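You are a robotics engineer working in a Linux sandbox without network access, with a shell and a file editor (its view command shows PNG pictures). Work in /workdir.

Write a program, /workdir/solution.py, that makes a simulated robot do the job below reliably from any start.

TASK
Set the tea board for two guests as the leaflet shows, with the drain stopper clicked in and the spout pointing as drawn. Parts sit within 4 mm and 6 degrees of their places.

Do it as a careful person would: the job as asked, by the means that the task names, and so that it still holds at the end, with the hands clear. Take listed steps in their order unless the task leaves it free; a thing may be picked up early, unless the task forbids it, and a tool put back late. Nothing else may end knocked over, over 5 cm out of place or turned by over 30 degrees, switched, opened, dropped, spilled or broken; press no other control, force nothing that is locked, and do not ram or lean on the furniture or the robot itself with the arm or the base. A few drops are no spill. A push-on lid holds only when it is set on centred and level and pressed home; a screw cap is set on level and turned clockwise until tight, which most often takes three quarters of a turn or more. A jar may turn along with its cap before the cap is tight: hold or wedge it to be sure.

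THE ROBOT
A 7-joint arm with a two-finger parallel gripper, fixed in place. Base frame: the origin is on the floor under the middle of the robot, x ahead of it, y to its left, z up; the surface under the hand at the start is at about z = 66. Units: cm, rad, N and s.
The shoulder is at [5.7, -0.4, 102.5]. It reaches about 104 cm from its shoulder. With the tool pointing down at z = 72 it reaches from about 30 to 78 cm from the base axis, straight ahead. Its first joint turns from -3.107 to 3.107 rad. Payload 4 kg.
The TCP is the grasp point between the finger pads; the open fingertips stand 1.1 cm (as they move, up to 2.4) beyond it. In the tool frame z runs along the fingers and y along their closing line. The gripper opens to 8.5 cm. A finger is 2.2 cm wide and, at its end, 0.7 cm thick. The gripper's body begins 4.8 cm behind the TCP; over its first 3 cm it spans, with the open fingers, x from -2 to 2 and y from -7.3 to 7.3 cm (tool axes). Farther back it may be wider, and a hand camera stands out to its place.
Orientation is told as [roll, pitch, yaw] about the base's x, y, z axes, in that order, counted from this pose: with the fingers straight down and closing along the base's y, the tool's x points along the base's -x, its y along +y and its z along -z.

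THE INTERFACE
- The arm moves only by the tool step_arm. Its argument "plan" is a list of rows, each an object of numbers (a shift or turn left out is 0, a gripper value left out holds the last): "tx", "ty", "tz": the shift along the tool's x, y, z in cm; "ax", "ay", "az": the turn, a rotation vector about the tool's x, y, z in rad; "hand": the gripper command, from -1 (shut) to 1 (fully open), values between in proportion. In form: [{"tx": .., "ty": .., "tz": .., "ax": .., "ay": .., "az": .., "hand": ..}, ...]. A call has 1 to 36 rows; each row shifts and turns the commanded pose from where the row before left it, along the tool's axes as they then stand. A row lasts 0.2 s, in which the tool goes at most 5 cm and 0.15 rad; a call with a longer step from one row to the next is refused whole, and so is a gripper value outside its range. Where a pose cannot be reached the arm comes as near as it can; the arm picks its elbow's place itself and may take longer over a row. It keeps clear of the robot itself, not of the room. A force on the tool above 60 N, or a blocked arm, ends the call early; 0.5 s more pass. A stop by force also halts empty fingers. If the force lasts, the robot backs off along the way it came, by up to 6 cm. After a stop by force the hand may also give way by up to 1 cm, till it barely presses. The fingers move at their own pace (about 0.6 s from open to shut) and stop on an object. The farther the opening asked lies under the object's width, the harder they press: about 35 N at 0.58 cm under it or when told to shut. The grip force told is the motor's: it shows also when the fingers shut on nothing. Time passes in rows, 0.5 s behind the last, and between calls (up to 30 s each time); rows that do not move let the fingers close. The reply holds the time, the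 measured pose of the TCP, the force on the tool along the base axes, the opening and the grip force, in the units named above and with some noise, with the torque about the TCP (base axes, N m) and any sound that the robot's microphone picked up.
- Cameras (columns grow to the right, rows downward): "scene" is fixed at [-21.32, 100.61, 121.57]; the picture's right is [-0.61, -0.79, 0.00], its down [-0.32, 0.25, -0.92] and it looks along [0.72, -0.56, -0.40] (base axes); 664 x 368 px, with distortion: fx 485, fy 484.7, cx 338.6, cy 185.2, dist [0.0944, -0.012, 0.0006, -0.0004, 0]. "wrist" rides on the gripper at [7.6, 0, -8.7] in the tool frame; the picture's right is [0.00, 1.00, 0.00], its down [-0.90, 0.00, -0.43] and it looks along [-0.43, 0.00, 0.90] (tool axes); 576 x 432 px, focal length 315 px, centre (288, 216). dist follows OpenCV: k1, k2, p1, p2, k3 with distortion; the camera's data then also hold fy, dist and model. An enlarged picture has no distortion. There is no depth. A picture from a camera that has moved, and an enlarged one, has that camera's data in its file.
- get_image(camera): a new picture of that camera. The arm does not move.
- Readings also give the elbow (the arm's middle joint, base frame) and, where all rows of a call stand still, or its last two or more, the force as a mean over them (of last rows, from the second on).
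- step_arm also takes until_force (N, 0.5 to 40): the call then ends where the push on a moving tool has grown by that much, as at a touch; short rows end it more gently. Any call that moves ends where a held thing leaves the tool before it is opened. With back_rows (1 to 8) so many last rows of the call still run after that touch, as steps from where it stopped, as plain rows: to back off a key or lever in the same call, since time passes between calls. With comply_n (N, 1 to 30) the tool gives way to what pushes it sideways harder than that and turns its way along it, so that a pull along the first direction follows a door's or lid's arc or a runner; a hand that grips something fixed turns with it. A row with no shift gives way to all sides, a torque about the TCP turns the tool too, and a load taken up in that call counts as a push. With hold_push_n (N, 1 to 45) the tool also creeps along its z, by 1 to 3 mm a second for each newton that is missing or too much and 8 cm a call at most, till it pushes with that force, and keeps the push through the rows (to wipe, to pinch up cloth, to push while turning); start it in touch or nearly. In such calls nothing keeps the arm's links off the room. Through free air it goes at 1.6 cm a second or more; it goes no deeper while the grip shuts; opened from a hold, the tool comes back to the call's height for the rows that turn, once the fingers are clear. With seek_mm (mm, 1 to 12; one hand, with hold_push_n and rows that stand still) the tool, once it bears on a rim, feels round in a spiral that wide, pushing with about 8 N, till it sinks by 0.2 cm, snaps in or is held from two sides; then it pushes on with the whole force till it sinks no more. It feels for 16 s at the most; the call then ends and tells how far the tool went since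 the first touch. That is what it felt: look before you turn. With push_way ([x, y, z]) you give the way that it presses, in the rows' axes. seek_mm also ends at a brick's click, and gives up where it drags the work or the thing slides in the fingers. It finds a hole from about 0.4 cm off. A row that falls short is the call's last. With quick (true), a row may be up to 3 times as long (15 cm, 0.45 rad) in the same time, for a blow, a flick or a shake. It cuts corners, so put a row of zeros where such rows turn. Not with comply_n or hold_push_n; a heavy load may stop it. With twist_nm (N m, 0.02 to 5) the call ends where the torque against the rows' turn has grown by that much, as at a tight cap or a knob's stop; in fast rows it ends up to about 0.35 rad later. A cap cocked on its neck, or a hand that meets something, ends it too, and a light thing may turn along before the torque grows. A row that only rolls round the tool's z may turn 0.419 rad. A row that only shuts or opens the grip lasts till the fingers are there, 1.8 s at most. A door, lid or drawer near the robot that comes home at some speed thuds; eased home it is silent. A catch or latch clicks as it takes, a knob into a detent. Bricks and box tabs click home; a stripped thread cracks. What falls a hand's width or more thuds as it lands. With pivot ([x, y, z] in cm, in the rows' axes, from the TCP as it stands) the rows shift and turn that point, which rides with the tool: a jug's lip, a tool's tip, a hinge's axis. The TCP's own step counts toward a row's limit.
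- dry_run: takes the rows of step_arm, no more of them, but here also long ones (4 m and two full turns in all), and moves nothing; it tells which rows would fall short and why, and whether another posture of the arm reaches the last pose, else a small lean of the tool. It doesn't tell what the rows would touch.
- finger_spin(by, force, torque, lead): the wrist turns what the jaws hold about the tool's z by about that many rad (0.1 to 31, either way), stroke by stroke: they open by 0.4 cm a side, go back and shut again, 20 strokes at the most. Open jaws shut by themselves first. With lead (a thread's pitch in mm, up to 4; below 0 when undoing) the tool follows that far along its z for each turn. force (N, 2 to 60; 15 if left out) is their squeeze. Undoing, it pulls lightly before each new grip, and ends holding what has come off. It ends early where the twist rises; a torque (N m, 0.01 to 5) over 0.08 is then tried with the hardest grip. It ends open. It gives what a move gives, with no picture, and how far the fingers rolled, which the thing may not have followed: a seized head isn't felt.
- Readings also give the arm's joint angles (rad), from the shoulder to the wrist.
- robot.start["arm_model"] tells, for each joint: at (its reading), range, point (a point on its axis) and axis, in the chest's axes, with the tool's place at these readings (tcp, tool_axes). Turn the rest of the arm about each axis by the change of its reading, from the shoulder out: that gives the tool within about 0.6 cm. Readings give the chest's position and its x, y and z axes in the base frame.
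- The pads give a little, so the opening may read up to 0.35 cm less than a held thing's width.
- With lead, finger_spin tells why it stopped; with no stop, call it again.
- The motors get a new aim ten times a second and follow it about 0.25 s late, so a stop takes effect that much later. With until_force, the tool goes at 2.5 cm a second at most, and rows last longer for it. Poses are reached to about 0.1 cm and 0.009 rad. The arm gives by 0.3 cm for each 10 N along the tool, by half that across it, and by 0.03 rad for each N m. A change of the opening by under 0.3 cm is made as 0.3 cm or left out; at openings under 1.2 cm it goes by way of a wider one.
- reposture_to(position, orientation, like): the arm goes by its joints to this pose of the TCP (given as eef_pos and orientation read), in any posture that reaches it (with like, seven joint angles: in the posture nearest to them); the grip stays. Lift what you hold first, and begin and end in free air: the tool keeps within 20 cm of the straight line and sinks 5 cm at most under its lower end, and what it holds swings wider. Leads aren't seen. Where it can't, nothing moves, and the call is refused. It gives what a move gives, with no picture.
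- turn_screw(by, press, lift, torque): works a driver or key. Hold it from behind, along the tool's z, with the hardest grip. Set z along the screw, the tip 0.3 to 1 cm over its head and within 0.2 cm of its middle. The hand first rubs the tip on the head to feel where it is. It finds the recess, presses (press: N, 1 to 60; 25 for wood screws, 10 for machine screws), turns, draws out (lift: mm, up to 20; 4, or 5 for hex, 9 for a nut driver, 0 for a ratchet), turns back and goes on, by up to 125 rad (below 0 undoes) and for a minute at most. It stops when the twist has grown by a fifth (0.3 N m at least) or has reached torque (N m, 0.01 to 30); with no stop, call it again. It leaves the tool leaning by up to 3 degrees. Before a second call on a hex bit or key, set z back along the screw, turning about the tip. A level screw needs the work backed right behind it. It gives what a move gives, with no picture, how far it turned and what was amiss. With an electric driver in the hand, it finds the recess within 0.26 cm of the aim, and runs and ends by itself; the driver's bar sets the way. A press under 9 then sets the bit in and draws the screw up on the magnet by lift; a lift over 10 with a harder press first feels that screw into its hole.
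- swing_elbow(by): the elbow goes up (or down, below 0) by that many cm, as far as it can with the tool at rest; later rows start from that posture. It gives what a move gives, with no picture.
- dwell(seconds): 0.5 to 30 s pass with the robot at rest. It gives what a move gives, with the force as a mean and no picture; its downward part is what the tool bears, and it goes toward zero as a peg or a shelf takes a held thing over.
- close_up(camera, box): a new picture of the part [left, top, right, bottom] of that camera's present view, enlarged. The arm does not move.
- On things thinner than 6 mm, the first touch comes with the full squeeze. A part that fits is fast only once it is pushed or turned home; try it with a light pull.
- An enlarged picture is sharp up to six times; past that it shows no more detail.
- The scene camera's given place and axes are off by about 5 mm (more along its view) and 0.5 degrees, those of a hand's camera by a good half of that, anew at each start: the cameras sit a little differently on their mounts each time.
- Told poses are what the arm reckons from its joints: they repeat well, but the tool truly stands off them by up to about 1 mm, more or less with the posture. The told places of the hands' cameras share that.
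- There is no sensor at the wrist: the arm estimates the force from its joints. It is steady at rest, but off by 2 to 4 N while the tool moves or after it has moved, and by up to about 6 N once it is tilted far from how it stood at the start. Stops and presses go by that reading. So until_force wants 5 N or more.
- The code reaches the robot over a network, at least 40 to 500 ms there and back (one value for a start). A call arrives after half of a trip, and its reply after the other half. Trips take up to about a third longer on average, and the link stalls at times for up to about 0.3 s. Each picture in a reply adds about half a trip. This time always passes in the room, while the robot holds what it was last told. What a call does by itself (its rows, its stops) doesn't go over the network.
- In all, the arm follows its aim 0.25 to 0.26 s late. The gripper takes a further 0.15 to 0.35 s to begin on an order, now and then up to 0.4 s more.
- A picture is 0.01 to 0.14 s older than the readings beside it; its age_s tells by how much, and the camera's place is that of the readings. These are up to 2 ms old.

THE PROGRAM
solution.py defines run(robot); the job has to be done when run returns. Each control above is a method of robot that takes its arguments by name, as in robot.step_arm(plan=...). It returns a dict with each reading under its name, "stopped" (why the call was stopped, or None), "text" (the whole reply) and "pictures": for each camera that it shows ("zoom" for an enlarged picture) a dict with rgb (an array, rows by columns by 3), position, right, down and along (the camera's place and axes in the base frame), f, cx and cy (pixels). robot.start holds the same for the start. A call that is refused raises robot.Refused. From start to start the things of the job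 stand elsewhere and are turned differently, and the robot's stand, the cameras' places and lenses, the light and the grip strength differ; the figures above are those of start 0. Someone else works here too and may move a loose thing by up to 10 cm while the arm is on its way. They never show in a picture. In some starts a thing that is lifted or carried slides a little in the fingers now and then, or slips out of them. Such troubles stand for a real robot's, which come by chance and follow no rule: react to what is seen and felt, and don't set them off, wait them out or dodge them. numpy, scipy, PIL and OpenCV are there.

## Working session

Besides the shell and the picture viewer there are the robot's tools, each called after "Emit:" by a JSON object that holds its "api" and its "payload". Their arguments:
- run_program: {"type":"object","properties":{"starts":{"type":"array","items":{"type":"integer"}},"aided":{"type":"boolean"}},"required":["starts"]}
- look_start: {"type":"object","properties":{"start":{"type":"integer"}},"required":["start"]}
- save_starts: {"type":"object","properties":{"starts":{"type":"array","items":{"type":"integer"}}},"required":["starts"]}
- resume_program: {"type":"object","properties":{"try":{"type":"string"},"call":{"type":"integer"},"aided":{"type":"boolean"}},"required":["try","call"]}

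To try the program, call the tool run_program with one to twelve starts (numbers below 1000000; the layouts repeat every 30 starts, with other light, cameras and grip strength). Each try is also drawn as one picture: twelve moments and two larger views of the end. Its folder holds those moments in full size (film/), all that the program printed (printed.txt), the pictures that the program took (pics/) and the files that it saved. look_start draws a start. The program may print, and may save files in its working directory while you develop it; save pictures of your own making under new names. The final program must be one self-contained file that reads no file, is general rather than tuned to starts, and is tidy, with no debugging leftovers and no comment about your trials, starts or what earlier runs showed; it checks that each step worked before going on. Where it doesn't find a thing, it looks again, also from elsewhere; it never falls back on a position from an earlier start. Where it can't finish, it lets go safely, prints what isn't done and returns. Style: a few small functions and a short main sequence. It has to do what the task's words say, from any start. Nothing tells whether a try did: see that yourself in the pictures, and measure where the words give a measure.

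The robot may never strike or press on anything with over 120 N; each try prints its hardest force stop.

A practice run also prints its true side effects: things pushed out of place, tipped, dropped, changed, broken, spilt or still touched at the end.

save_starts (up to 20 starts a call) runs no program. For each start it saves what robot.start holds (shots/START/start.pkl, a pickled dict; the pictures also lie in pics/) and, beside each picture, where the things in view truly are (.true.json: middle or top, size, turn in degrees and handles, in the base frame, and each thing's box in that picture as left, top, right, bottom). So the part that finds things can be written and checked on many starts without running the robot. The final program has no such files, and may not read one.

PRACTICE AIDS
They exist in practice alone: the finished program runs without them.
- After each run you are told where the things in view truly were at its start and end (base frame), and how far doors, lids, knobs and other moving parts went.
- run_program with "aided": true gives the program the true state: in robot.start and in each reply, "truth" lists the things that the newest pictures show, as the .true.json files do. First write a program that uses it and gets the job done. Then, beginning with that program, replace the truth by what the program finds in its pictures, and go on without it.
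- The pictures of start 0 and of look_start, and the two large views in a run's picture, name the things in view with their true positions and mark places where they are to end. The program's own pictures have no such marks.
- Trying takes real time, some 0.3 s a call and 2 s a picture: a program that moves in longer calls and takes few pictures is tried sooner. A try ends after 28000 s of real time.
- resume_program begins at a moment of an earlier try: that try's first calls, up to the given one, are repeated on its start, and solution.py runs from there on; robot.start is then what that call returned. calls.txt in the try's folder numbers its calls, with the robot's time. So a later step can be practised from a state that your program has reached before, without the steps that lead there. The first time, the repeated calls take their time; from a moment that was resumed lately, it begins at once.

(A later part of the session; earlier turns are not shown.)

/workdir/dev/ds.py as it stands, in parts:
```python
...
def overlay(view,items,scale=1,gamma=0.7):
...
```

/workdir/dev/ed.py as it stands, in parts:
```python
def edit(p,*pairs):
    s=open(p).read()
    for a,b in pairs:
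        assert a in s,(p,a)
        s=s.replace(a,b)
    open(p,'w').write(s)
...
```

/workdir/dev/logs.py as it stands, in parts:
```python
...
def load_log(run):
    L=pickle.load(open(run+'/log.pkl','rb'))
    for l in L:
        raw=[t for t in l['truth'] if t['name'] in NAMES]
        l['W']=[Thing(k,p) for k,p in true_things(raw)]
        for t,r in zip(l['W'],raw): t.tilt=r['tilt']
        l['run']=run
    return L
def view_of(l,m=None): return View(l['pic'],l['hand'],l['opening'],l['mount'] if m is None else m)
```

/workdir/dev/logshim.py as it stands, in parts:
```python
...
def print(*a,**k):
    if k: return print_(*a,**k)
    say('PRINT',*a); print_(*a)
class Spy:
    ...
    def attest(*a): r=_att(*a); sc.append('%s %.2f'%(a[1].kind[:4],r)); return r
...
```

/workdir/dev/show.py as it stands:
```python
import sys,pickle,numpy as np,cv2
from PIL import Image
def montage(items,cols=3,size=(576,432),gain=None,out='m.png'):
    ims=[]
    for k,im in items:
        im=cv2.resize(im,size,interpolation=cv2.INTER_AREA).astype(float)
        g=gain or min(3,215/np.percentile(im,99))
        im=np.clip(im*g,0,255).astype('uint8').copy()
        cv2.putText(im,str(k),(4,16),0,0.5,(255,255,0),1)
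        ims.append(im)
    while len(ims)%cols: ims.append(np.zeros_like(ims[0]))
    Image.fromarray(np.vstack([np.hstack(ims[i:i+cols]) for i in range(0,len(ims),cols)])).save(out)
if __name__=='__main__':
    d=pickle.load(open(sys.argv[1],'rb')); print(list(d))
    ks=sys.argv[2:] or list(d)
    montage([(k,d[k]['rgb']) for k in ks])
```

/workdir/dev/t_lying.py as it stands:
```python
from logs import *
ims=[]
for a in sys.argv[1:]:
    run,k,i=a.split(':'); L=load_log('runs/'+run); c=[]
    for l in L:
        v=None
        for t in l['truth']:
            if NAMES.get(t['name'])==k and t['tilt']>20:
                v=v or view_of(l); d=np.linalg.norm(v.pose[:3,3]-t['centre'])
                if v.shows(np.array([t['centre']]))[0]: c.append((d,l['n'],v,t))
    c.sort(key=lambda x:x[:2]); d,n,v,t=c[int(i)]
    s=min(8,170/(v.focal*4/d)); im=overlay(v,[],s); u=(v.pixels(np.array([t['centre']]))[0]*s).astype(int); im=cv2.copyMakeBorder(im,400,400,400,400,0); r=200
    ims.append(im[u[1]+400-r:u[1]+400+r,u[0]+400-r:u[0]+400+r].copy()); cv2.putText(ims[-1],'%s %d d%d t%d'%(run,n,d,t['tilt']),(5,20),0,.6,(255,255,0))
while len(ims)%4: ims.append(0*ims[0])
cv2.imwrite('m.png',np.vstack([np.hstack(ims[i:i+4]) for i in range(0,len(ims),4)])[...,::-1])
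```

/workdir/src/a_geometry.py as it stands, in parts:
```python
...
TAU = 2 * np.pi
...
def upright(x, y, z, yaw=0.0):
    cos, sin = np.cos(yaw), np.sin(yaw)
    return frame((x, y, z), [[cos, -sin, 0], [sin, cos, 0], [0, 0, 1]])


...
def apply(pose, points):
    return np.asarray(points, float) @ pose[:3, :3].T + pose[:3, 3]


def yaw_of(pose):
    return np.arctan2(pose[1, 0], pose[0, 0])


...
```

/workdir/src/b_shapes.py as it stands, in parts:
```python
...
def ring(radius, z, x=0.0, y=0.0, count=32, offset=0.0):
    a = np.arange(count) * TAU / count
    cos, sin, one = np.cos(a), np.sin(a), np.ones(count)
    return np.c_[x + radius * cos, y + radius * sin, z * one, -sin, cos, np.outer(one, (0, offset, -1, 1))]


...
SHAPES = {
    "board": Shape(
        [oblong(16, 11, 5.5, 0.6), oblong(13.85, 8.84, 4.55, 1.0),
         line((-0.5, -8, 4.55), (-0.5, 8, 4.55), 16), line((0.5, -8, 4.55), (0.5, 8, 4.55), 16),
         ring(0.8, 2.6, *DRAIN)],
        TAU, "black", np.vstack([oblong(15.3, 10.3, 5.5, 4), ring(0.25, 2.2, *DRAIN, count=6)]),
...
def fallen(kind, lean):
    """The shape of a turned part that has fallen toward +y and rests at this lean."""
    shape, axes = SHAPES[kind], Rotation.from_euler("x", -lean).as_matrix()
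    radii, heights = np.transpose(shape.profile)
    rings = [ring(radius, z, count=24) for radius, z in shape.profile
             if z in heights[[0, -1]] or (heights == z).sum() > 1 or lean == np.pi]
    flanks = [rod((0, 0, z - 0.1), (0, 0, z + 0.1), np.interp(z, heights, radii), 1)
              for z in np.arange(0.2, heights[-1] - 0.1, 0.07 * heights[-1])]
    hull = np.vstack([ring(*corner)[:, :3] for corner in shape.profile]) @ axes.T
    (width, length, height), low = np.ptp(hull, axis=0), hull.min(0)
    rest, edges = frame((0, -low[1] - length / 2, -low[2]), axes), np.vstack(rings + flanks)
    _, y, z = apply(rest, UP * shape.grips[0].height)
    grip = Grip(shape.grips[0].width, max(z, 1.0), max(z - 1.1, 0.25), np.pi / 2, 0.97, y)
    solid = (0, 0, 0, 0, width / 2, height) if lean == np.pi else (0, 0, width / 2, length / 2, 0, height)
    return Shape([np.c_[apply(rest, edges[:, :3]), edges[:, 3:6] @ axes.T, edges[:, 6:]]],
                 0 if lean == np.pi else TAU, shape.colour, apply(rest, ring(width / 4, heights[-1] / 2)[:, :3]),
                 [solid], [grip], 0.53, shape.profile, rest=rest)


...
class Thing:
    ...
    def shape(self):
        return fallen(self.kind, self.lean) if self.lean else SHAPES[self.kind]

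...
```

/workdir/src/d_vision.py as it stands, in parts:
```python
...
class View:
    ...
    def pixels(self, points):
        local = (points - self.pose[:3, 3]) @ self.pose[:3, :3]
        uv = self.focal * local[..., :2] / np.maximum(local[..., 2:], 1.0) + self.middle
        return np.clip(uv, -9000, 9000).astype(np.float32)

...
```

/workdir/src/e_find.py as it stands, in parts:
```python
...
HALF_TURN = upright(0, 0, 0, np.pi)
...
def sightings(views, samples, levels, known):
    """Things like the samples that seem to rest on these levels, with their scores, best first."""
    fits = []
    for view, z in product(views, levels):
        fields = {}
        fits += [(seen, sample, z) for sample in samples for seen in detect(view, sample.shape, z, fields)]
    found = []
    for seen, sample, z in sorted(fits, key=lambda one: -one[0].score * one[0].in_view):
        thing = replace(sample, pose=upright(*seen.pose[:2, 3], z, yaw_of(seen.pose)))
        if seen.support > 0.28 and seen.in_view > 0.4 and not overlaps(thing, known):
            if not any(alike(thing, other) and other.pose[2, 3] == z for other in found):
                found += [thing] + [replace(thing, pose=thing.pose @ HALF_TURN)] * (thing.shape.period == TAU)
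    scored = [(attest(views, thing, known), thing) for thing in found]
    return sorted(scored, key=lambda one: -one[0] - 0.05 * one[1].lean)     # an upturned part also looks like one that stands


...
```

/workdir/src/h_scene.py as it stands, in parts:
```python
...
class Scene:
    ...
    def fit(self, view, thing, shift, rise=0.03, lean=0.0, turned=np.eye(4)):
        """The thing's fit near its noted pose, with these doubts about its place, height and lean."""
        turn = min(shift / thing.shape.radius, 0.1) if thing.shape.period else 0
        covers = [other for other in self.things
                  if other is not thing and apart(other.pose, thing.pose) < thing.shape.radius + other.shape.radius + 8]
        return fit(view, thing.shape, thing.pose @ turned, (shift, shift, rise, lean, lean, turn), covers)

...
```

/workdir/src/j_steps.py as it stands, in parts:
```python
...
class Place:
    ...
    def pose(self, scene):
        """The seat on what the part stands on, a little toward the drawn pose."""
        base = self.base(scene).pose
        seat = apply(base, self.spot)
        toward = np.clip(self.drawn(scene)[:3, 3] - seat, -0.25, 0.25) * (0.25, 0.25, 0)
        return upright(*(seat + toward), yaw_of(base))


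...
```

```bash
cd /workdir && cat dev/logshim.py; cat dev/logs.py; cat dev/ds.py; cat dev/faultshim.py; cat dev/build.sh
```

```text
# ---- development only: logging
import pickle, traceback
NAMES={'draining tea board':'board','bamboo grate':'grate','twin coaster':'coaster','tall aroma cup':'tall cup','wide tasting cup':'wide cup','clay teapot':'teapot','clay teapot lid':'lid','sharing pitcher':'pitcher','leaf sieve':'sieve','clay tortoise':'tortoise','drain stopper':'stopper','leaflet':'leaflet'}
ORIGIN={'tortoise':(0,0.65,0),'leaflet':(0,-9.65,0),'teapot':(0.08,0,0)}
def true_things(T):
    out=[]
    for t in T:
        if t['name'] in NAMES:
            th=Thing(NAMES[t['name']],upright(*t['centre'][:2],t['foot_top_z'][0],np.radians(t['yaw']))@frame(ORIGIN.get(NAMES[t['name']],(0,0,0)))); th.raw=t; out.append(th)
    return out
LOG=[]; DEV=open('dev.txt','w'); STATE={'clock':0,'truth':[],'n':0}
np.set_printoptions(precision=2,suppress=True)
def say(*a): print('%4d #%d'%(STATE['clock'],STATE['n']),*a,file=DEV,flush=True)
print_=print
def print(*a,**k):
    if k: return print_(*a,**k)
    say('PRINT',*a); print_(*a)
class Spy:
    def __init__(s,robot): s.r=robot; s.start=robot.start; s.Refused=robot.Refused
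    def __getattr__(s,name):
        def call(**k):
            r=getattr(s.r,name)(**k); STATE['n']+=name!='dry_run'; STATE['clock']=r.get('clock',STATE['clock']); STATE['last']=r
            if 'joint angles' in r: STATE['joints']=r['joint angles']
            if r.get('stopped') and 'as was asked' not in r['stopped']: say('STOPPED',r['stopped'][:200],r.get('eef_pos'),r.get('joint angles'))
            if 'heard' in r: say('HEARD',r['heard'])
            if 'short' in r['text']: say('SHORT',[l[:200] for l in r['text'].split('\n') if 'short' in l],r.get('joint angles'))
            if name=='get_image': STATE['truth']=r.get('truth',[]); STATE['pic']=r['pictures']['wrist']
            return r
        return call
_look=Scene.look
def look(self):
    v=_look(self); import sys
    LOG.append(dict(tag=sys._getframe(1).f_code.co_name,pic=STATE['pic'],hand=self.arm.pose,opening=self.arm.opening,truth=STATE['truth'],mount=self.mount,n=STATE['n'],
                    things=[(t.kind,t.pose.copy()) for t in self.things],held=self.arm.grasp.part.kind if self.arm.grasp else None))
    return v
Scene.look=look
def versus(thing):
    c=[t for t in true_things(STATE['truth']) if t.kind==thing.kind]
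    if not c: return ''
    t=min(c,key=lambda t:apart(t.pose,thing.pose))
    return 'err %s yaw %.1f true tilt %d'%(thing.pose[:3,3]-t.pose[:3,3],np.degrees(wrap(yaw_of(thing.pose)-yaw_of(t.pose),thing.shape.period or 1e-6)),t.raw['tilt'])
_sfit=Scene.fit; SUP=[]
def sfit(self,*a,**k):
    f=_sfit(self,*a,**k); SUP.append('%.2f/%.1f'%(f.support,f.in_view)); return f
Scene.fit=sfit
_measure=Scene.measure
def measure(self,view,thing,*a,**k):
    import sys
    SUP.clear(); p=thing.pose; who=sys._getframe(1).f_code.co_name; ok='MISSED'
    try: _measure(self,view,thing,*a,**k); ok='ok'
    finally: say('   ',who,thing.kind,ok,SUP,'moved',thing.pose[:3,3]-p[:3,3],versus(thing))
Scene.measure=measure
_held=Scene.measure_held
def held(self,view):
    thing=self.arm.grasp.part; SUP.clear(); p=thing.pose; ok='MISSED'
    try: _held(self,view); ok='ok'
    finally: say('    held',thing.kind,ok,SUP,'moved',thing.pose[:3,3]-p[:3,3],'lean %.1f'%np.degrees(lean_of(thing.pose)),versus(thing),'w',self.arm.opening)
Scene.measure_held=held
_pick=pick_up
def pick_up(scene,grasp):
    say('pick',grasp.part.kind,grasp.part.pose[:3,3],'grip %.1f'%grasp.grip.cost,'tilt %.2f cost %.1f gap %.1f'%(np.arcsin(grasp.hand[2,0]),grasp.cost,grasp.opening-grasp.grip.width),'lean %d -> %d'%(np.degrees(grasp.part.lean),np.degrees(grasp.lean))); return _pick(scene,grasp)
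_aside=put_aside
def put_aside(scene):
    p=scene.arm.grasp.part; _aside(scene); say('put aside',p.kind,p.pose[:3,3],'tilt %.2f'%np.arcsin(scene.arm.pose[2,0]),np.array(STATE['joints']))
_lower=lower
def lower(scene,target,*a):
    ok=_lower(scene,target,*a); say('    touch',ok,(scene.arm.grasp.part.pose[:3,3]-target[:3,3]),np.array(STATE['joints'])); return ok
_sits=sits_right
def sits_right(scene,place,*a):
    ok=_sits(scene,place,*a); say('    sits',place.kind,ok,'%.2f'%error_of(place.part,place.pose(scene)) if place.part else ''); return ok
_sight=sightings
def sightings(views,kinds,*a):
    f=_sight(views,kinds,*a)
    for k in dict.fromkeys(t.kind for t in kinds): say('    sighted',k,[(round(float(s),2),*t.pose[:3,3].round(1).tolist(),round(np.degrees(yaw_of(t.pose))),'L%d'%np.degrees(t.lean)) for s,t in f if t.kind==k][:3])
    return f
_search=search
def search(scene,thing):
    say('SEARCH',thing.kind,thing.pose[:3,3]); p=_search(scene,thing); say('FOUND',p.pose[:3,3],'lean %d'%np.degrees(p.lean),versus(p)); return p
_mis=look_over
def look_over(scene,places):
    global attest
    _att=attest; sc=[]; n=len(LOG)
    def attest(*a): r=_att(*a); sc.append('%s %.2f'%(a[1].kind[:4],r)); return r
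    w=_mis(scene,places); attest=_att
    say('FINAL',[p.kind for p in places if not p.filled],' '.join(sc),'| err',' '.join('%s %.2f'%(p.kind[:4],0.4*error_of(p.part,p.drawn(scene))) for p in places))
    T={}
    for l in LOG[n:n+3]:
        for t in true_things(l['truth']): T[t.kind,round(t.pose[0,3]),round(t.pose[1,3])]=t
    T=list(T.values())
    if T:
        b=[t for t in T if t.kind=='board'][0]; out=[]
        for p in places:
            spot=np.array(p.spot)+(p.on.spot if p.on else 0); c=[t for t in T if t.kind==p.kind]
            if not c: continue
            t=min(c,key=lambda t:apart(t.pose,b.pose@frame(spot))); rel=np.linalg.inv(b.pose)@t.pose
            out.append((p.kind,np.hypot(*(rel[:2,3]-spot[:2])),abs(rel[2,3]-spot[2]),abs(np.degrees(wrap(yaw_of(rel),t.shape.period or 1e-6))),t.raw['tilt']))
        say('TRUE',' '.join('%s %.2f/%.2f/%d/%d'%o for o in out))
        print_('worst',len(out),*['%s %.2f'%(max(out,key=lambda o:o[i])[0],max(o[i] for o in out)) for i in (1,2,3,4)])
    return w
_run=run
def run(robot):
    try: _run(Spy(robot))
    except Exception: say(traceback.format_exc()); print_('CRASH')
    finally: pickle.dump(LOG,open('log.pkl','wb'))
from ds import *
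np.set_printoptions(precision=2,suppress=True,linewidth=200)
def load_log(run):
    L=pickle.load(open(run+'/log.pkl','rb'))
    for l in L:
        raw=[t for t in l['truth'] if t['name'] in NAMES]
        l['W']=[Thing(k,p) for k,p in true_things(raw)]
        for t,r in zip(l['W'],raw): t.tilt=r['tilt']
        l['run']=run
    return L
def view_of(l,m=None): return View(l['pic'],l['hand'],l['opening'],l['mount'] if m is None else m)
import pickle,sys,time,numpy as np,cv2,glob
sys.path.insert(0,'dev')
from show import montage
exec(''.join(open(f).read() for f in sorted(glob.glob('src/[a-f]_*.py'))))
NAMES={'draining tea board':'board','bamboo grate':'grate','twin coaster':'coaster','tall aroma cup':'tall cup','wide tasting cup':'wide cup','clay teapot':'teapot','clay teapot lid':'lid','sharing pitcher':'pitcher','leaf sieve':'sieve','clay tortoise':'tortoise','drain stopper':'stopper','leaflet':'leaflet'}
ORIGIN={'tortoise':(0,0.65,0),'leaflet':(0,-9.65,0),'teapot':(0.08,0,0)}
def true_things(T):
    out=[]
    for t in T:
        if t['name'] not in NAMES: continue
        k=NAMES[t['name']]
        out.append((k,upright(*t['centre'][:2],t['foot_top_z'][0],np.radians(t['yaw']))@frame(ORIGIN.get(k,(0,0,0)))))
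    return out
def load(s,cal=False):
    d=pickle.load(open(f'runs/009_start{s}/views.pkl','rb'))
    tr=true_things([t for t in d['truth'] if t['name']!='leaflet']+[d['leaflet']])
    V={k:View(v,frame(v['p'],v['R']),8.53,np.eye(4)) for k,v in d.items() if len(k)==2}
    if cal:
        m,b=calibrate([V[k] for k in ('c0','c1','c2','s5','s7','s4')],tr[0][1])
        print(s,'mount',m[:3,3].round(2),Rotation.from_matrix(m[:3,:3]).as_rotvec().round(4),'board',(b[:3,3]-tr[0][1][:3,3]).round(2),round(wrap(yaw_of(b)-yaw_of(tr[0][1])),4))
        V={k:View(v,frame(v['p'],v['R']),8.53,m) for k,v in d.items() if len(k)==2}
    return V,tr
def overlay(view,items,scale=1,gamma=0.7):
    im=np.clip(255*(view.rgb/np.percentile(view.rgb,99.5))**gamma,0,255).astype('uint8').copy()
    im[view.free==0]=im[view.free==0]//2+np.uint8([0,0,90])
    im=cv2.resize(im,None,fx=scale,fy=scale,interpolation=cv2.INTER_CUBIC)
    for k,pose in items:
        sc=Scan(view,SHAPES[k] if isinstance(k,str) else k,pose,0.1)
        for u,v in (view.pixels(sc.points)+.5)*scale: cv2.circle(im,(int(u),int(v)),1 if scale>1 else 0,(255,0,255),-1)
    return im

# development only: sets some parts wrong at first, to exercise the repairs
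_lp=leaflet_places; RIGHT={}
def leaflet_places():
    P=_lp()
    for i,d in ((3,(0.7,0,0)),(5,(-0.3,0.6,0)),(9,(0.7,0,0))):
        RIGHT[P[i]]=P[i].spot; P[i].spot=tuple(np.add(P[i].spot,d))
    return P
_lo=look_over
def look_over(scene,places):
    for p,s in RIGHT.items(): p.spot=s
    _lo(scene,places)
#!/bin/bash
cd /workdir
cat src/[a-z]_*.py "$@" > solution.py
```

```bash
cd /workdir && export OMP_NUM_THREADS=1 && python dev/t_lying.py 024_start64:stopper:0 024_start64:stopper:1 024_start64:stopper:2 024_start64:stopper:3 024_start64:stopper:4 024_start64:stopper:5 024_start64:stopper:6 024_start64:stopper:8
```

```text
(no output)
```

View /workdir/m.png

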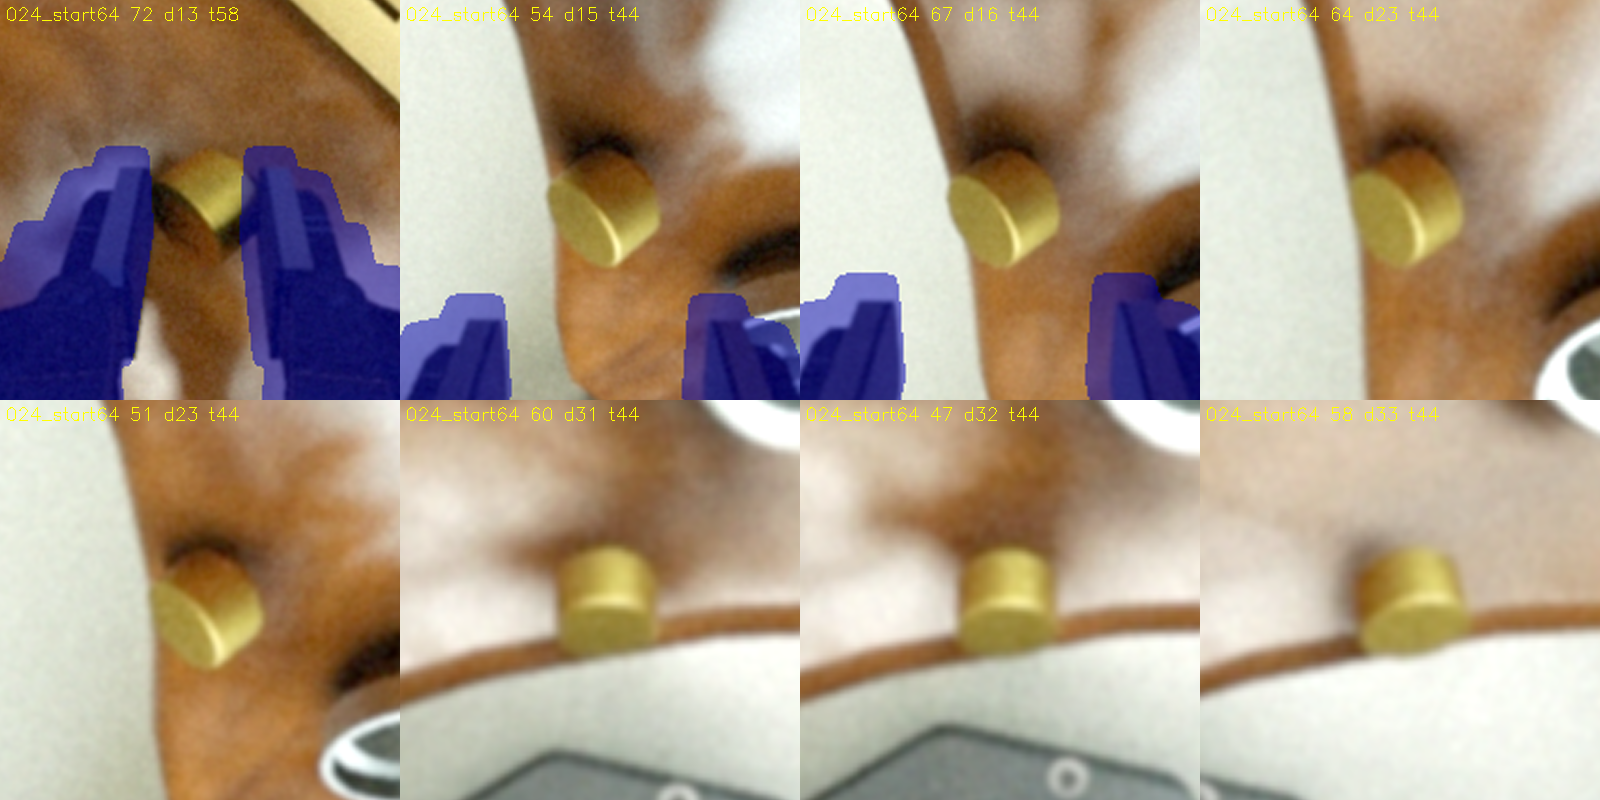

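```bash
cd /workdir && export OMP_NUM_THREADS=1 && cat > dev/t_yaw.py <<'EOF'
from logs import *
run,k=sys.argv[1:3]; ns=list(map(int,sys.argv[3].split(',')))
L=load_log('runs/'+run); g=[l for l in L if l['n'] in ns]; print([l['n'] for l in g]); V=[view_of(l) for l in g]
W=list({(t.kind,round(t.pose[0,3]),round(t.pose[1,3])):t for l in g for t in l['W']}.values())
me=[w for w in W if w.kind==k and w.tilt>20][0]; known=[w for w in W if w.tilt<20]
for lean in SHAPES[k].leans:
    out=[]
    for yaw in np.arange(0,360,30 if lean<3 else 360):
        t=Thing(k,upright(*me.pose[:2,3],66,np.radians(yaw)),lean); s=attest(V,t,known); out.append('%.2f@%d'%(s,np.degrees(yaw_of(t.pose))))
    print('L%d'%np.degrees(lean),' '.join(out))
EOF
python dev/t_yaw.py 024_start64 stopper 45,47,49; python dev/t_yaw.py 024_start64 stopper 58,60,62;  python dev/t_yaw.py 024_start64 stopper 51; python dev/t_yaw.py 024_start64 stopper 54; python dev/t_yaw.py 024_start64 stopper 79,81,83
```

```text
[45, 47, 49]
L44 0.66@5 0.60@20 0.43@63 0.69@97 0.72@110 0.48@140 0.52@-174 0.61@-148 0.57@-127 0.52@-92 0.53@-64 0.52@-28
L90 0.49@8 0.55@22 0.40@61 0.40@91 0.38@119 0.42@158 0.53@-168 0.58@-156 0.40@-119 0.41@-83 0.42@-66 0.40@-21
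L180 0.32@0
[58, 60, 62]
L44 0.60@4 0.55@26 0.52@76 0.73@100 0.71@110 0.49@138 0.56@-172 0.51@-147 0.54@-121 0.55@-94 0.60@-65 0.52@-32
L90 0.48@2 0.48@21 0.38@59 0.39@96 0.45@118 0.44@155 0.40@-175 0.55@-155 0.39@-122 0.33@-88 0.40@-60 0.44@-23
L180 0.33@0
[51]
L44 0.40@3 0.38@15 0.34@54 0.46@100 0.46@103 0.17@143 0.13@-163 0.14@-148 0.19@-105 0.29@-77 0.37@-63 0.40@-21
L90 0.23@2 0.37@32 0.43@58 0.27@83 0.17@133 0.33@161 0.33@168 0.30@-162 0.28@-123 0.23@-104 0.19@-55 0.41@-30
L180 0.13@0
[54]
L44 0.27@4 0.25@18 0.26@56 0.38@101 0.33@109 0.13@140 0.06@168 0.10@-142 0.19@-116 0.19@-103 0.24@-59 0.21@-18
L90 0.25@-6 0.27@22 0.25@41 0.19@83 0.15@115 0.25@165 0.13@-167 0.17@-158 0.17@-130 0.14@-85 0.19@-66 0.29@-25
L180 0.09@0
[79, 81, 83]
L44 0.41@-6 0.36@27 0.55@77 0.61@89 0.59@109 0.22@141 0.28@-179 0.33@-144 0.35@-125 0.31@-99 0.32@-64 0.39@-28
L90 0.25@10 0.31@29 0.37@59 0.41@89 0.25@115 0.30@154 0.27@173 0.30@-151 0.21@-121 0.14@-95 0.23@-60 0.23@-28
L180 0.21@0
```

```bash
cd /workdir && export OMP_NUM_THREADS=1 && cat > dev/t_yawpic.py <<'EOF'
from logs import *
ims=[]
for a in sys.argv[1:]:
    run,k,n,lean,yaw=a.split(':'); L=load_log('runs/'+run); l=[l for l in L if l['n']==int(n)][0]; v=view_of(l)
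    me=[w for w in l['W'] if w.kind==k and w.tilt>20][0]; known=[w for w in l['W'] if w.tilt<20]
    t=Thing(k,upright(*me.pose[:2,3],66,np.radians(float(yaw))),SHAPES[k].leans[int(lean)])
    f=fit(v,t.shape,t.pose,(.25,.25,.06,0,0,.25),known); print(a,'%.2f %.2f %.2f'%(f.support,f.score,f.in_view),f.pose[:3,3]-me.pose[:3,3],np.degrees(yaw_of(f.pose)),me.tilt)
    d=np.linalg.norm(v.pose[:3,3]-t.pose[:3,3]); s=min(12,110/(v.focal*t.shape.radius/d))
    for items in ([],[(t.shape,f.pose)]):
        im=overlay(v,items,s); u=(v.pixels(apply(f.pose,[(0,0,t.shape.height/2)]))[0]*s).astype(int); im=cv2.copyMakeBorder(im,400,400,400,400,0); r=200
        ims.append(im[u[1]+400-r:u[1]+400+r,u[0]+400-r:u[0]+400+r].copy())
while len(ims)%4: ims.append(0*ims[0])
cv2.imwrite('m.png',np.vstack([np.hstack(ims[i:i+4]) for i in range(0,len(ims),4)])[...,::-1])
EOF
python dev/t_yawpic.py 024_start64:stopper:51:0:105 024_start64:stopper:54:0:105 024_start64:stopper:47:0:105 024_start64:stopper:81:0:89; grep -n "stopper" runs/024_start61/dev.txt | head -30
```

```text
024_start64:stopper:51:0:105 0.76 0.48 1.00 [ 0.09 -0.1   0.7 ] 101.8184457193013 44
024_start64:stopper:54:0:105 0.69 0.39 1.00 [ 0.07 -0.09  0.7 ] 102.39182123537506 44
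024_start64:stopper:47:0:105 0.80 0.80 1.00 [ 0.   -0.14  0.7 ] 107.1570902650886 44
024_start64:stopper:81:0:89 0.84 0.51 1.00 [ 0.05 -0.1   0.5 ] 91.21614537935015 44
3:  45 #30     sighted stopper [(0.89, 39.6, 16.7, 66.0, 0, 'L0'), (0.2, 60.8, 12.9, 66.0, 0, 'L0'), (0.17, 38.9, 22.8, 66.0, 0, 'L0')]
13:  78 #32     approach stopper ok ['0.95/1.0', '0.95/1.0'] moved [0.   0.01 0.  ] err [ 0.08 -0.19  0.  ] yaw 0.0 true tilt 0
14:  78 #32 pick stopper [39.58 16.71 66.  ] grip 0.0 tilt -0.15 cost 1.2 gap 1.8 lean 0 -> 0
15:  82 #35     pick_up stopper ok ['0.92/1.0', '0.92/1.0'] moved [-0.02 -0.02  0.  ] err [ 0.06 -0.21  0.01] yaw 0.0 true tilt 0
16:  92 #39 TIPPED stopper lean 31 h 3.7
17:  96 #41 PRINT the stopper was tipped
18:  97 #42 SEARCH stopper [40.66 17.74 69.66]
19: 104 #49     sighted stopper [(0.78, 41.5, 18.1, 66.0, -68, 'L44'), (0.67, 41.5, 18.1, 66.0, 112, 'L44'), (0.68, 41.8, 18.2, 68.2, 0, 'L0')]
21: 113 #51     approach stopper ok ['0.77/0.6', '0.77/0.6', '0.53/0.9'] moved [-0.01  0.01 -0.  ] err [ 0.12 -0.1   0.6 ] yaw -162.0 true tilt 44
22: 113 #51 pick stopper [41.52 18.1  66.  ] grip 0.0 tilt -0.15 cost 4.4 gap 1.8 lean 44 -> 0
23: 117 #54     pick_up stopper ok ['0.77/0.6', '0.75/0.6', '0.37/0.8'] moved [-0.02 -0.05 -0.  ] err [ 0.1  -0.14  0.6 ] yaw -162.5 true tilt 44
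24: 128 #59     held stopper ok ['0.96/0.5', '0.94/0.5', '0.94/0.5'] moved [ 0.01 -0.12 -0.01] lean 0.3 err [-0.05 -0.17 -0.01] yaw 0.0 true tilt 0 w 2.4
25: 136 #63 put aside stopper [85.45 20.29 66.  ] tilt 0.61 [ 0.07  1.22 -0.26  1.03  0.01  0.34  0.43]
26: 136 #63 SEARCH stopper [85.45 20.29 66.  ]
27: 144 #70     sighted stopper [(0.86, 85.5, 20.3, 66.0, 0, 'L0'), (0.62, 85.6, 20.7, 66.0, 169, 'L44'), (0.56, 85.9, 20.4, 66.0, 95, 'L44')]
29: 148 #72     approach stopper ok ['0.90/0.9', '0.90/0.9'] moved [-0.03  0.07  0.  ] err [ 0.05 -0.09  0.  ] yaw 0.0 true tilt 0
30: 148 #72 pick stopper [85.45 20.41 66.  ] grip 0.0 tilt 0.45 cost 2.3 gap 1.8 lean 0 -> 0
31: 152 #75     pick_up stopper ok ['0.86/0.9', '0.87/0.9'] moved [-0.03 -0.09  0.  ] err [ 0.02 -0.19  0.  ] yaw 0.0 true tilt 0
32: 163 #80     held stopper ok ['0.89/0.6', '0.96/0.6', '0.92/0.5'] moved [-0.01 -0.19 -0.02] lean 0.2 err [-0.12 -0.13 -0.03] yaw 0.0 true tilt 1 w 2.31
36: 173 #88     sits_right stopper ok ['0.90/0.9', '0.91/0.9'] moved [-0.01 -0.07  0.  ] err [ 0.01 -0.22 -0.01] yaw 0.0 true tilt 0
37: 173 #88     sits stopper True 0.11
207: 785 #458 TRUE stopper 0.00/0.05/0/0 grate 0.14/0.05/0/0 grate 0.14/0.05/0/0 teapot 0.08/0.00/1/0 tortoise 0.15/0.00/0/0 pitcher 0.00/0.00/0/0 lid 0.20/0.00/0/0 sieve 0.20/0.00/0/0 coaster 0.10/0.00/1/0 coaster 0.14/0.00/0/0 wide cup 0.14/0.02/0/0 wide cup 0.20/0.02/0/0 tall cup 0.00/0.02/0/0 tall cup 0.22/0.02/0/0
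```

View /workdir/m.png

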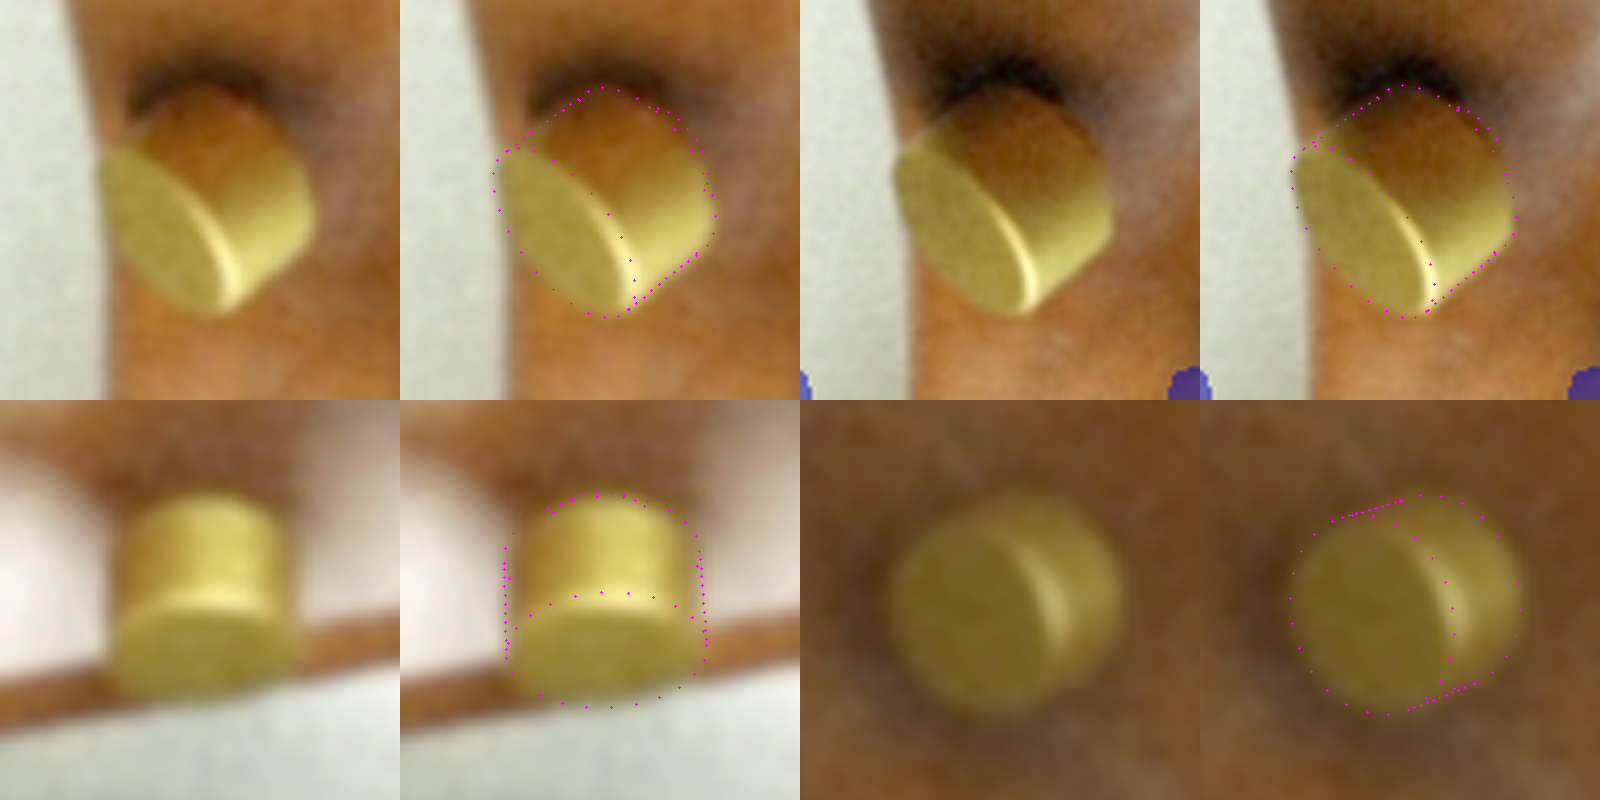

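```bash
cd /workdir && export OMP_NUM_THREADS=1 && cat dev/ed.py && cat dev/t_right.py && python - <<'EOF'
import sys; sys.path.insert(0,'dev')
from ed import *
edit('src/e_find.py',
("""def sightings(views""","""def with_turned(thing):
    \"\"\"The thing, and the same turned in the ways that are easily mistaken for it.\"\"\"
    count = 1 if thing.shape.period < TAU else 12 if thing.lean else 2
    return [replace(thing, pose=thing.pose @ upright(0, 0, 0, k * TAU / count)) for k in range(count)]


def sightings(views"""),
("found += [thing] + [replace(thing, pose=thing.pose @ HALF_TURN)] * (thing.shape.period == TAU)","found += with_turned(thing)"))
edit('src/b_shapes.py',("ring(width / 4, heights[-1] / 2)","ring(width / 4, 0.7 * heights[-1])"))
EOF
python dev/t_fallen.py runs/024_start6[014] runs/023_* runs/022_start4[259] 2>&1 | cut -c1-170
```

```text
def edit(p,*pairs):
    s=open(p).read()
    for a,b in pairs:
        assert a in s,(p,a)
        s=s.replace(a,b)
    open(p,'w').write(s)
def between(p,a,b,new):
    s=open(p).read(); i=s.index(a); j=s.index(b,i) if b else len(s)
    open(p,'w').write(s[:i]+new+s[j:])
# is there a righting grasp for parts fallen at random near their starts
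from logs import *
exec(''.join(open(f).read() for f in sorted(glob.glob('src/[g-j]_*.py'))))
rng=np.random.default_rng(0); import collections; C=collections.Counter()
ORDER=['stopper','grate','teapot','tortoise','pitcher','lid','sieve','coaster','wide cup','tall cup']
for run in sorted(glob.glob('runs/02[02]_*'))[:int(sys.argv[1])]:
    L=load_log(run); W=list({(t.kind,round(t.pose[0,3]),round(t.pose[1,3])):t for l in L[:14] for t in l['W']}.values())
    sc=Scene(None); sc.board=[t for t in W if t.kind=='board'][0]; sc.at_first=W
    for kind,lean in (('stopper',.77),('stopper',np.pi/2),('stopper',np.pi),('pitcher',1.46),('sieve',np.pi),('tall cup',1.55)):
        me=[t for t in W if t.kind==kind][0]
        sc.things=[t for t in W if t is not me and (not t.shape.grips or ORDER.index(t.kind)>=ORDER.index(kind))]
        for _ in range(50):
            p=Thing(kind,upright(*(me.pose[:2,3]+rng.normal(size=2)*4),66,rng.uniform(0,TAU)),lean)
            if clearance(p.points(),sc.things).min()>0: break
        sc.things.append(p); out=[]; t0=time.time(); room=clearance(p.points(),sc.things[:-1]).min()
        for _ in range(4):
            g=choose_righting(p,free_poses(sc,p),sc.things)
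            if g.hand is None: out.append('NONE r%d room %.1f'%(np.hypot(*p.pose[:2,3]),room)); break
            t=np.arcsin(g.hand[2,0]); p.lean=g.lean; g.hand=np.linalg.inv(g.change)@g.hand
            p.pose,c=choose_release(g,free_poses(sc,p),sc.things); out.append('%.2f>%.2f L%d c%.0f'%(t,np.arcsin(g.hand[2,0]),np.degrees(p.lean),g.cost))
            if not p.lean: break
        C[kind,round(lean,1),len(out) if not p.lean else 'fail']+=1
        print(run[5:],kind,'%d'%np.degrees(lean),'%.1fs'%(time.time()-t0),' | '.join(out))
print(sorted(C.items(),key=str))
Traceback (most recent call last):
  File "/workdir/dev/t_fallen.py", line 33, in <module>
    C=sum((groups(r) for r in sys.argv[1:]),[]); ims=[]
  File "/workdir/dev/t_fallen.py", line 33, in <genexpr>
    C=sum((groups(r) for r in sys.argv[1:]),[]); ims=[]
           ~~~~~~^^^
  File "/workdir/dev/t_fallen.py", line 6, in groups
    L=load_log('runs/'+run); out=[]
  File "/workdir/dev/logs.py", line 4, in load_log
    L=pickle.load(open(run+'/log.pkl','rb'))
                  ~~~~^^^^^^^^^^^^^^^^^^^^^
FileNotFoundError: [Errno 2] No such file or directory: 'runs/runs/024_start60/log.pkl'
```

```bash
cd /workdir && export OMP_NUM_THREADS=1 && nproc && (cd runs; ls -d 024_start6[014] 023_* 022_start4[259]) | xargs python dev/t_fallen.py 2>&1 | cut -c1-170
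```

```text
1
start42 tall cup t88 h32 9.4s: 0.44 L88 d19.9 y76 z71 | 0.32 L88 d19.8 y-14 z71 | 0.30 L88 d19.8 y102 z71 | 0.29 L88 d21.2 y2 z71
start42 tall cup t88 h32 11.9s: 0.46 L88 d41.5 y89 z71 | 0.43 L88 d19.9 y76 z71 | 0.39 L88 d18.9 y-87 z71 | 0.38 L88 d14.2 y-48 z66
start45 stopper t44 h31 2.8s: 0.81 L44 d0.2 y19 z66 | 0.80 L44 d0.2 y34 z66 | 0.66 L44 d0.2 y-133 z66 | 0.65 L44 d0.1 y-149 z66
start45 stopper t44 h23 3.2s: 0.84 L44 d0.2 y21 z66 | 0.80 L44 d0.2 y33 z66 | 0.66 L44 d0.2 y-105 z66 | 0.60 L44 d0.2 y-130 z66
start45 stopper t90 h31 2.9s: 0.79 L90 d0.1 y-2 z66 | 0.63 L90 d0.1 y5 z66 | 0.58 L90 d0.4 y178 z66 | 0.65 L0 d0.1 y0 z66
start45 stopper t90 h31 2.5s: 0.80 L90 d0.1 y-3 z66 | 0.67 L90 d0.4 y177 z66 | 0.62 L44 d0.2 y-121 z66 | 0.63 L0 d0.1 y0 z66
start49 pitcher t83 h33 5.7s: 0.78 L83 d0.1 y179 z66 | 0.60 L83 d0.1 y-1 z66 | 0.41 L83 d1.0 y-2 z66 | 0.30 L180 d1.3 y0 z66
start49 pitcher t83 h34 4.6s: 0.79 L83 d0.1 y179 z66 | 0.59 L83 d0.0 y-1 z66 | 0.30 L180 d1.2 y0 z66 | 0.24 L180 d0.9 y0 z66
start62 stopper t180 h32 3.9s: 0.82 L180 d0.0 y0 z66 | 0.73 L44 d0.1 y-53 z66 | 0.71 L44 d0.0 y-26 z66 | 0.71 L44 d0.1 y-140 z66
start62 tall cup t89 h32 3.6s: 0.80 L88 d0.1 y-161 z66 | 0.52 L88 d0.0 y18 z66 | 0.33 L88 d0.2 y175 z66 | 0.33 L88 d0.1 y-2 z66
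start62 tall cup t89 h31 2.9s: 0.78 L88 d0.1 y-162 z66 | 0.52 L88 d0.0 y18 z66 | 0.31 L88 d0.2 y175 z66 | 0.30 L88 d11.2 y-175 z66
start62 tall cup t89 h31 3.1s: 0.84 L88 d0.0 y82 z66 | 0.56 L88 d0.1 y-96 z66 | 0.34 L88 d0.2 y108 z66 | 0.30 L88 d0.1 y-72 z66
start62 tall cup t89 h32 3.6s: 0.83 L88 d0.1 y82 z66 | 0.49 L88 d0.0 y-96 z66 | 0.38 L88 d31.8 y-119 z66 | 0.38 L88 d31.8 y60 z66
start62 pitcher t83 h31 2.8s: 0.73 L83 d0.1 y-71 z66 | 0.56 L83 d0.2 y109 z66 | 0.23 L180 d1.1 y0 z66 | 0.22 L180 d1.5 y0 z66
start62 pitcher t83 h32 2.7s: 0.72 L83 d0.1 y-71 z66 | 0.58 L83 d0.2 y108 z66 | 0.23 L180 d1.2 y0 z66 | 0.29 L83 d0.4 y-162 z66
start62 stopper t180 h31 3.3s: 0.62 L180 d0.0 y0 z66 | 0.60 L90 d0.2 y59 z66 | 0.58 L90 d0.2 y83 z66 | 0.61 L44 d0.2 y-110 z66
start62 stopper t180 h32 3.6s: 0.65 L180 d0.0 y0 z66 | 0.61 L90 d0.2 y78 z66 | 0.57 L90 d0.2 y52 z66 | 0.56 L90 d0.1 y-98 z66
start63 tall cup t89 h31 4.5s: 0.74 L88 d0.1 y-157 z66 | 0.57 L88 d0.2 y21 z66 | 0.35 L88 d0.2 y43 z66 | 0.32 L88 d0.3 y-4 z66
start63 tall cup t89 h31 4.9s: 0.76 L88 d0.1 y-157 z66 | 0.51 L88 d0.1 y22 z66 | 0.34 L88 d0.2 y173 z66 | 0.32 L88 d0.4 y-130 z66
start63 tall cup t89 h32 4.3s: 0.75 L88 d0.1 y-146 z66 | 0.55 L88 d0.1 y32 z66 | 0.42 L88 d0.3 y-169 z66 | 0.37 L88 d0.2 y3 z66
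start63 tall cup t89 h31 4.3s: 0.75 L88 d0.1 y-145 z66 | 0.54 L88 d0.1 y32 z66 | 0.39 L88 d0.4 y-170 z66 | 0.38 L88 d0.2 y5 z66
start63 tall cup t89 h32 4.1s: 0.82 L88 d0.1 y28 z66 | 0.54 L88 d0.0 y-151 z66 | 0.36 L88 d0.2 y-124 z66 | 0.36 L88 d0.2 y52 z66
start63 tall cup t89 h31 4.5s: 0.82 L88 d0.1 y29 z66 | 0.54 L88 d0.0 y-151 z66 | 0.36 L88 d0.1 y-179 z66 | 0.34 L88 d0.2 y-125 z66
start65 tall cup t89 h32 4.1s: 0.79 L88 d0.2 y24 z66 | 0.55 L88 d0.2 y-154 z66 | 0.47 L88 d37.0 y168 z66 | 0.44 L88 d37.0 y-9 z66
start65 pitcher t168 h32 2.3s: 0.34 L180 d0.7 y0 z66 | 0.32 L180 d0.4 y0 z66 | 0.36 L0 d0.6 y0 z66 | 0.16 L180 d22.6 y0 z66
start65 sieve t180 h32 7.6s: 0.76 L180 d0.1 y0 z66 | 0.45 L50 d0.5 y169 z66 | 0.45 L50 d0.5 y169 z66 | 0.44 L50 d0.3 y-163 z66
start68 stopper t180 h32 3.8s: 0.74 L180 d0.1 y0 z66 | 0.73 L44 d0.1 y-138 z66 | 0.70 L44 d0.1 y160 z66 | 0.69 L44 d0.1 y-167 z66
start68 stopper t180 h45 3.3s: 0.67 L180 d0.1 y0 z66 | 0.64 L90 d0.2 y-100 z66 | 0.64 L90 d0.1 y142 z66 | 0.64 L90 d0.1 y170 z66
start68 tall cup t89 h32 4.1s: 0.84 L88 d0.1 y50 z66 | 0.57 L88 d0.1 y-129 z66 | 0.39 L88 d0.5 y142 z66 | 0.32 L88 d0.2 y-156 z66
start68 tall cup t89 h45 4.4s: 0.84 L88 d0.1 y51 z66 | 0.61 L88 d0.2 y-129 z66 | 0.39 L88 d0.1 y-37 z66 | 0.34 L88 d0.2 y82 z66
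start68 pitcher t85 h32 5.2s: 0.69 L83 d0.2 y137 z66 | 0.60 L83 d0.3 y137 z66 | 0.51 L83 d0.2 y-44 z66 | 0.41 L83 d0.6 y-43 z66
start68 pitcher t85 h32 5.8s: 0.67 L83 d0.2 y137 z66 | 0.58 L83 d0.4 y137 z66 | 0.55 L83 d0.1 y-41 z66 | 0.44 L83 d0.5 y-39 z66
start68 tall cup t89 h32 4.6s: 0.84 L88 d0.1 y128 z66 | 0.59 L88 d0.2 y-51 z66 | 0.44 L88 d40.9 y-5 z66 | 0.37 L88 d0.4 y-28 z66
start68 tall cup t89 h32 4.0s: 0.82 L88 d0.1 y128 z66 | 0.59 L88 d0.2 y-50 z66 | 0.34 L88 d0.4 y-28 z66 | 0.34 L88 d0.3 y156 z66
start60 pitcher t61 h32 2.6s: 0.43 L83 d0.3 y94 z66 | 0.42 L83 d0.3 y-84 z66 | 0.23 L180 d1.4 y0 z66 | 0.22 L180 d1.6 y0 z66
start60 pitcher t61 h31 3.1s: 0.44 L83 d0.3 y94 z66 | 0.43 L83 d0.2 y-85 z66 | 0.22 L180 d1.4 y0 z66 | 0.27 L83 d0.5 y3 z66
start61 stopper t44 h31 3.6s: 0.84 L44 d0.2 y-68 z66 | 0.79 L44 d0.2 y-52 z66 | 0.66 L44 d0.1 y-89 z66 | 0.66 L44 d0.2 y130 z66
start61 tall cup t89 h32 3.3s: 0.79 L88 d0.2 y151 z66 | 0.61 L88 d0.3 y-30 z66 | 0.33 L88 d0.1 y-53 z66 | 0.31 L88 d0.5 y179 z66
start61 tall cup t89 h32 2.8s: 0.85 L88 d0.2 y150 z66 | 0.63 L88 d0.2 y-28 z66 | 0.37 L88 d0.3 y-116 z66 | 0.35 L88 d0.2 y123 z66
start61 tall cup t89 h32 3.0s: 0.80 L88 d0.2 y174 z66 | 0.59 L88 d0.2 y-7 z66 | 0.31 L88 d0.4 y-94 z66 | 0.27 L88 d0.1 y147 z66
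start64 stopper t44 h32 2.2s: 0.56 L90 d0.1 y-164 z66 | 0.52 L90 d0.2 y18 z66 | 0.39 L180 d0.6 y0 z66 | 0.54 L0 d0.1 y0 z66
start64 stopper t44 h32 2.6s: 0.77 L44 d0.1 y105 z66 | 0.73 L44 d0.1 y91 z66 | 0.65 L44 d0.1 y121 z66 | 0.62 L44 d0.2 y-139 z66
start64 stopper t44 h32 3.2s: 0.51 L44 d0.2 y103 z66 | 0.50 L44 d0.2 y83 z66 | 0.48 L44 d0.2 y-128 z66 | 0.44 L44 d0.2 y-78 z66
```

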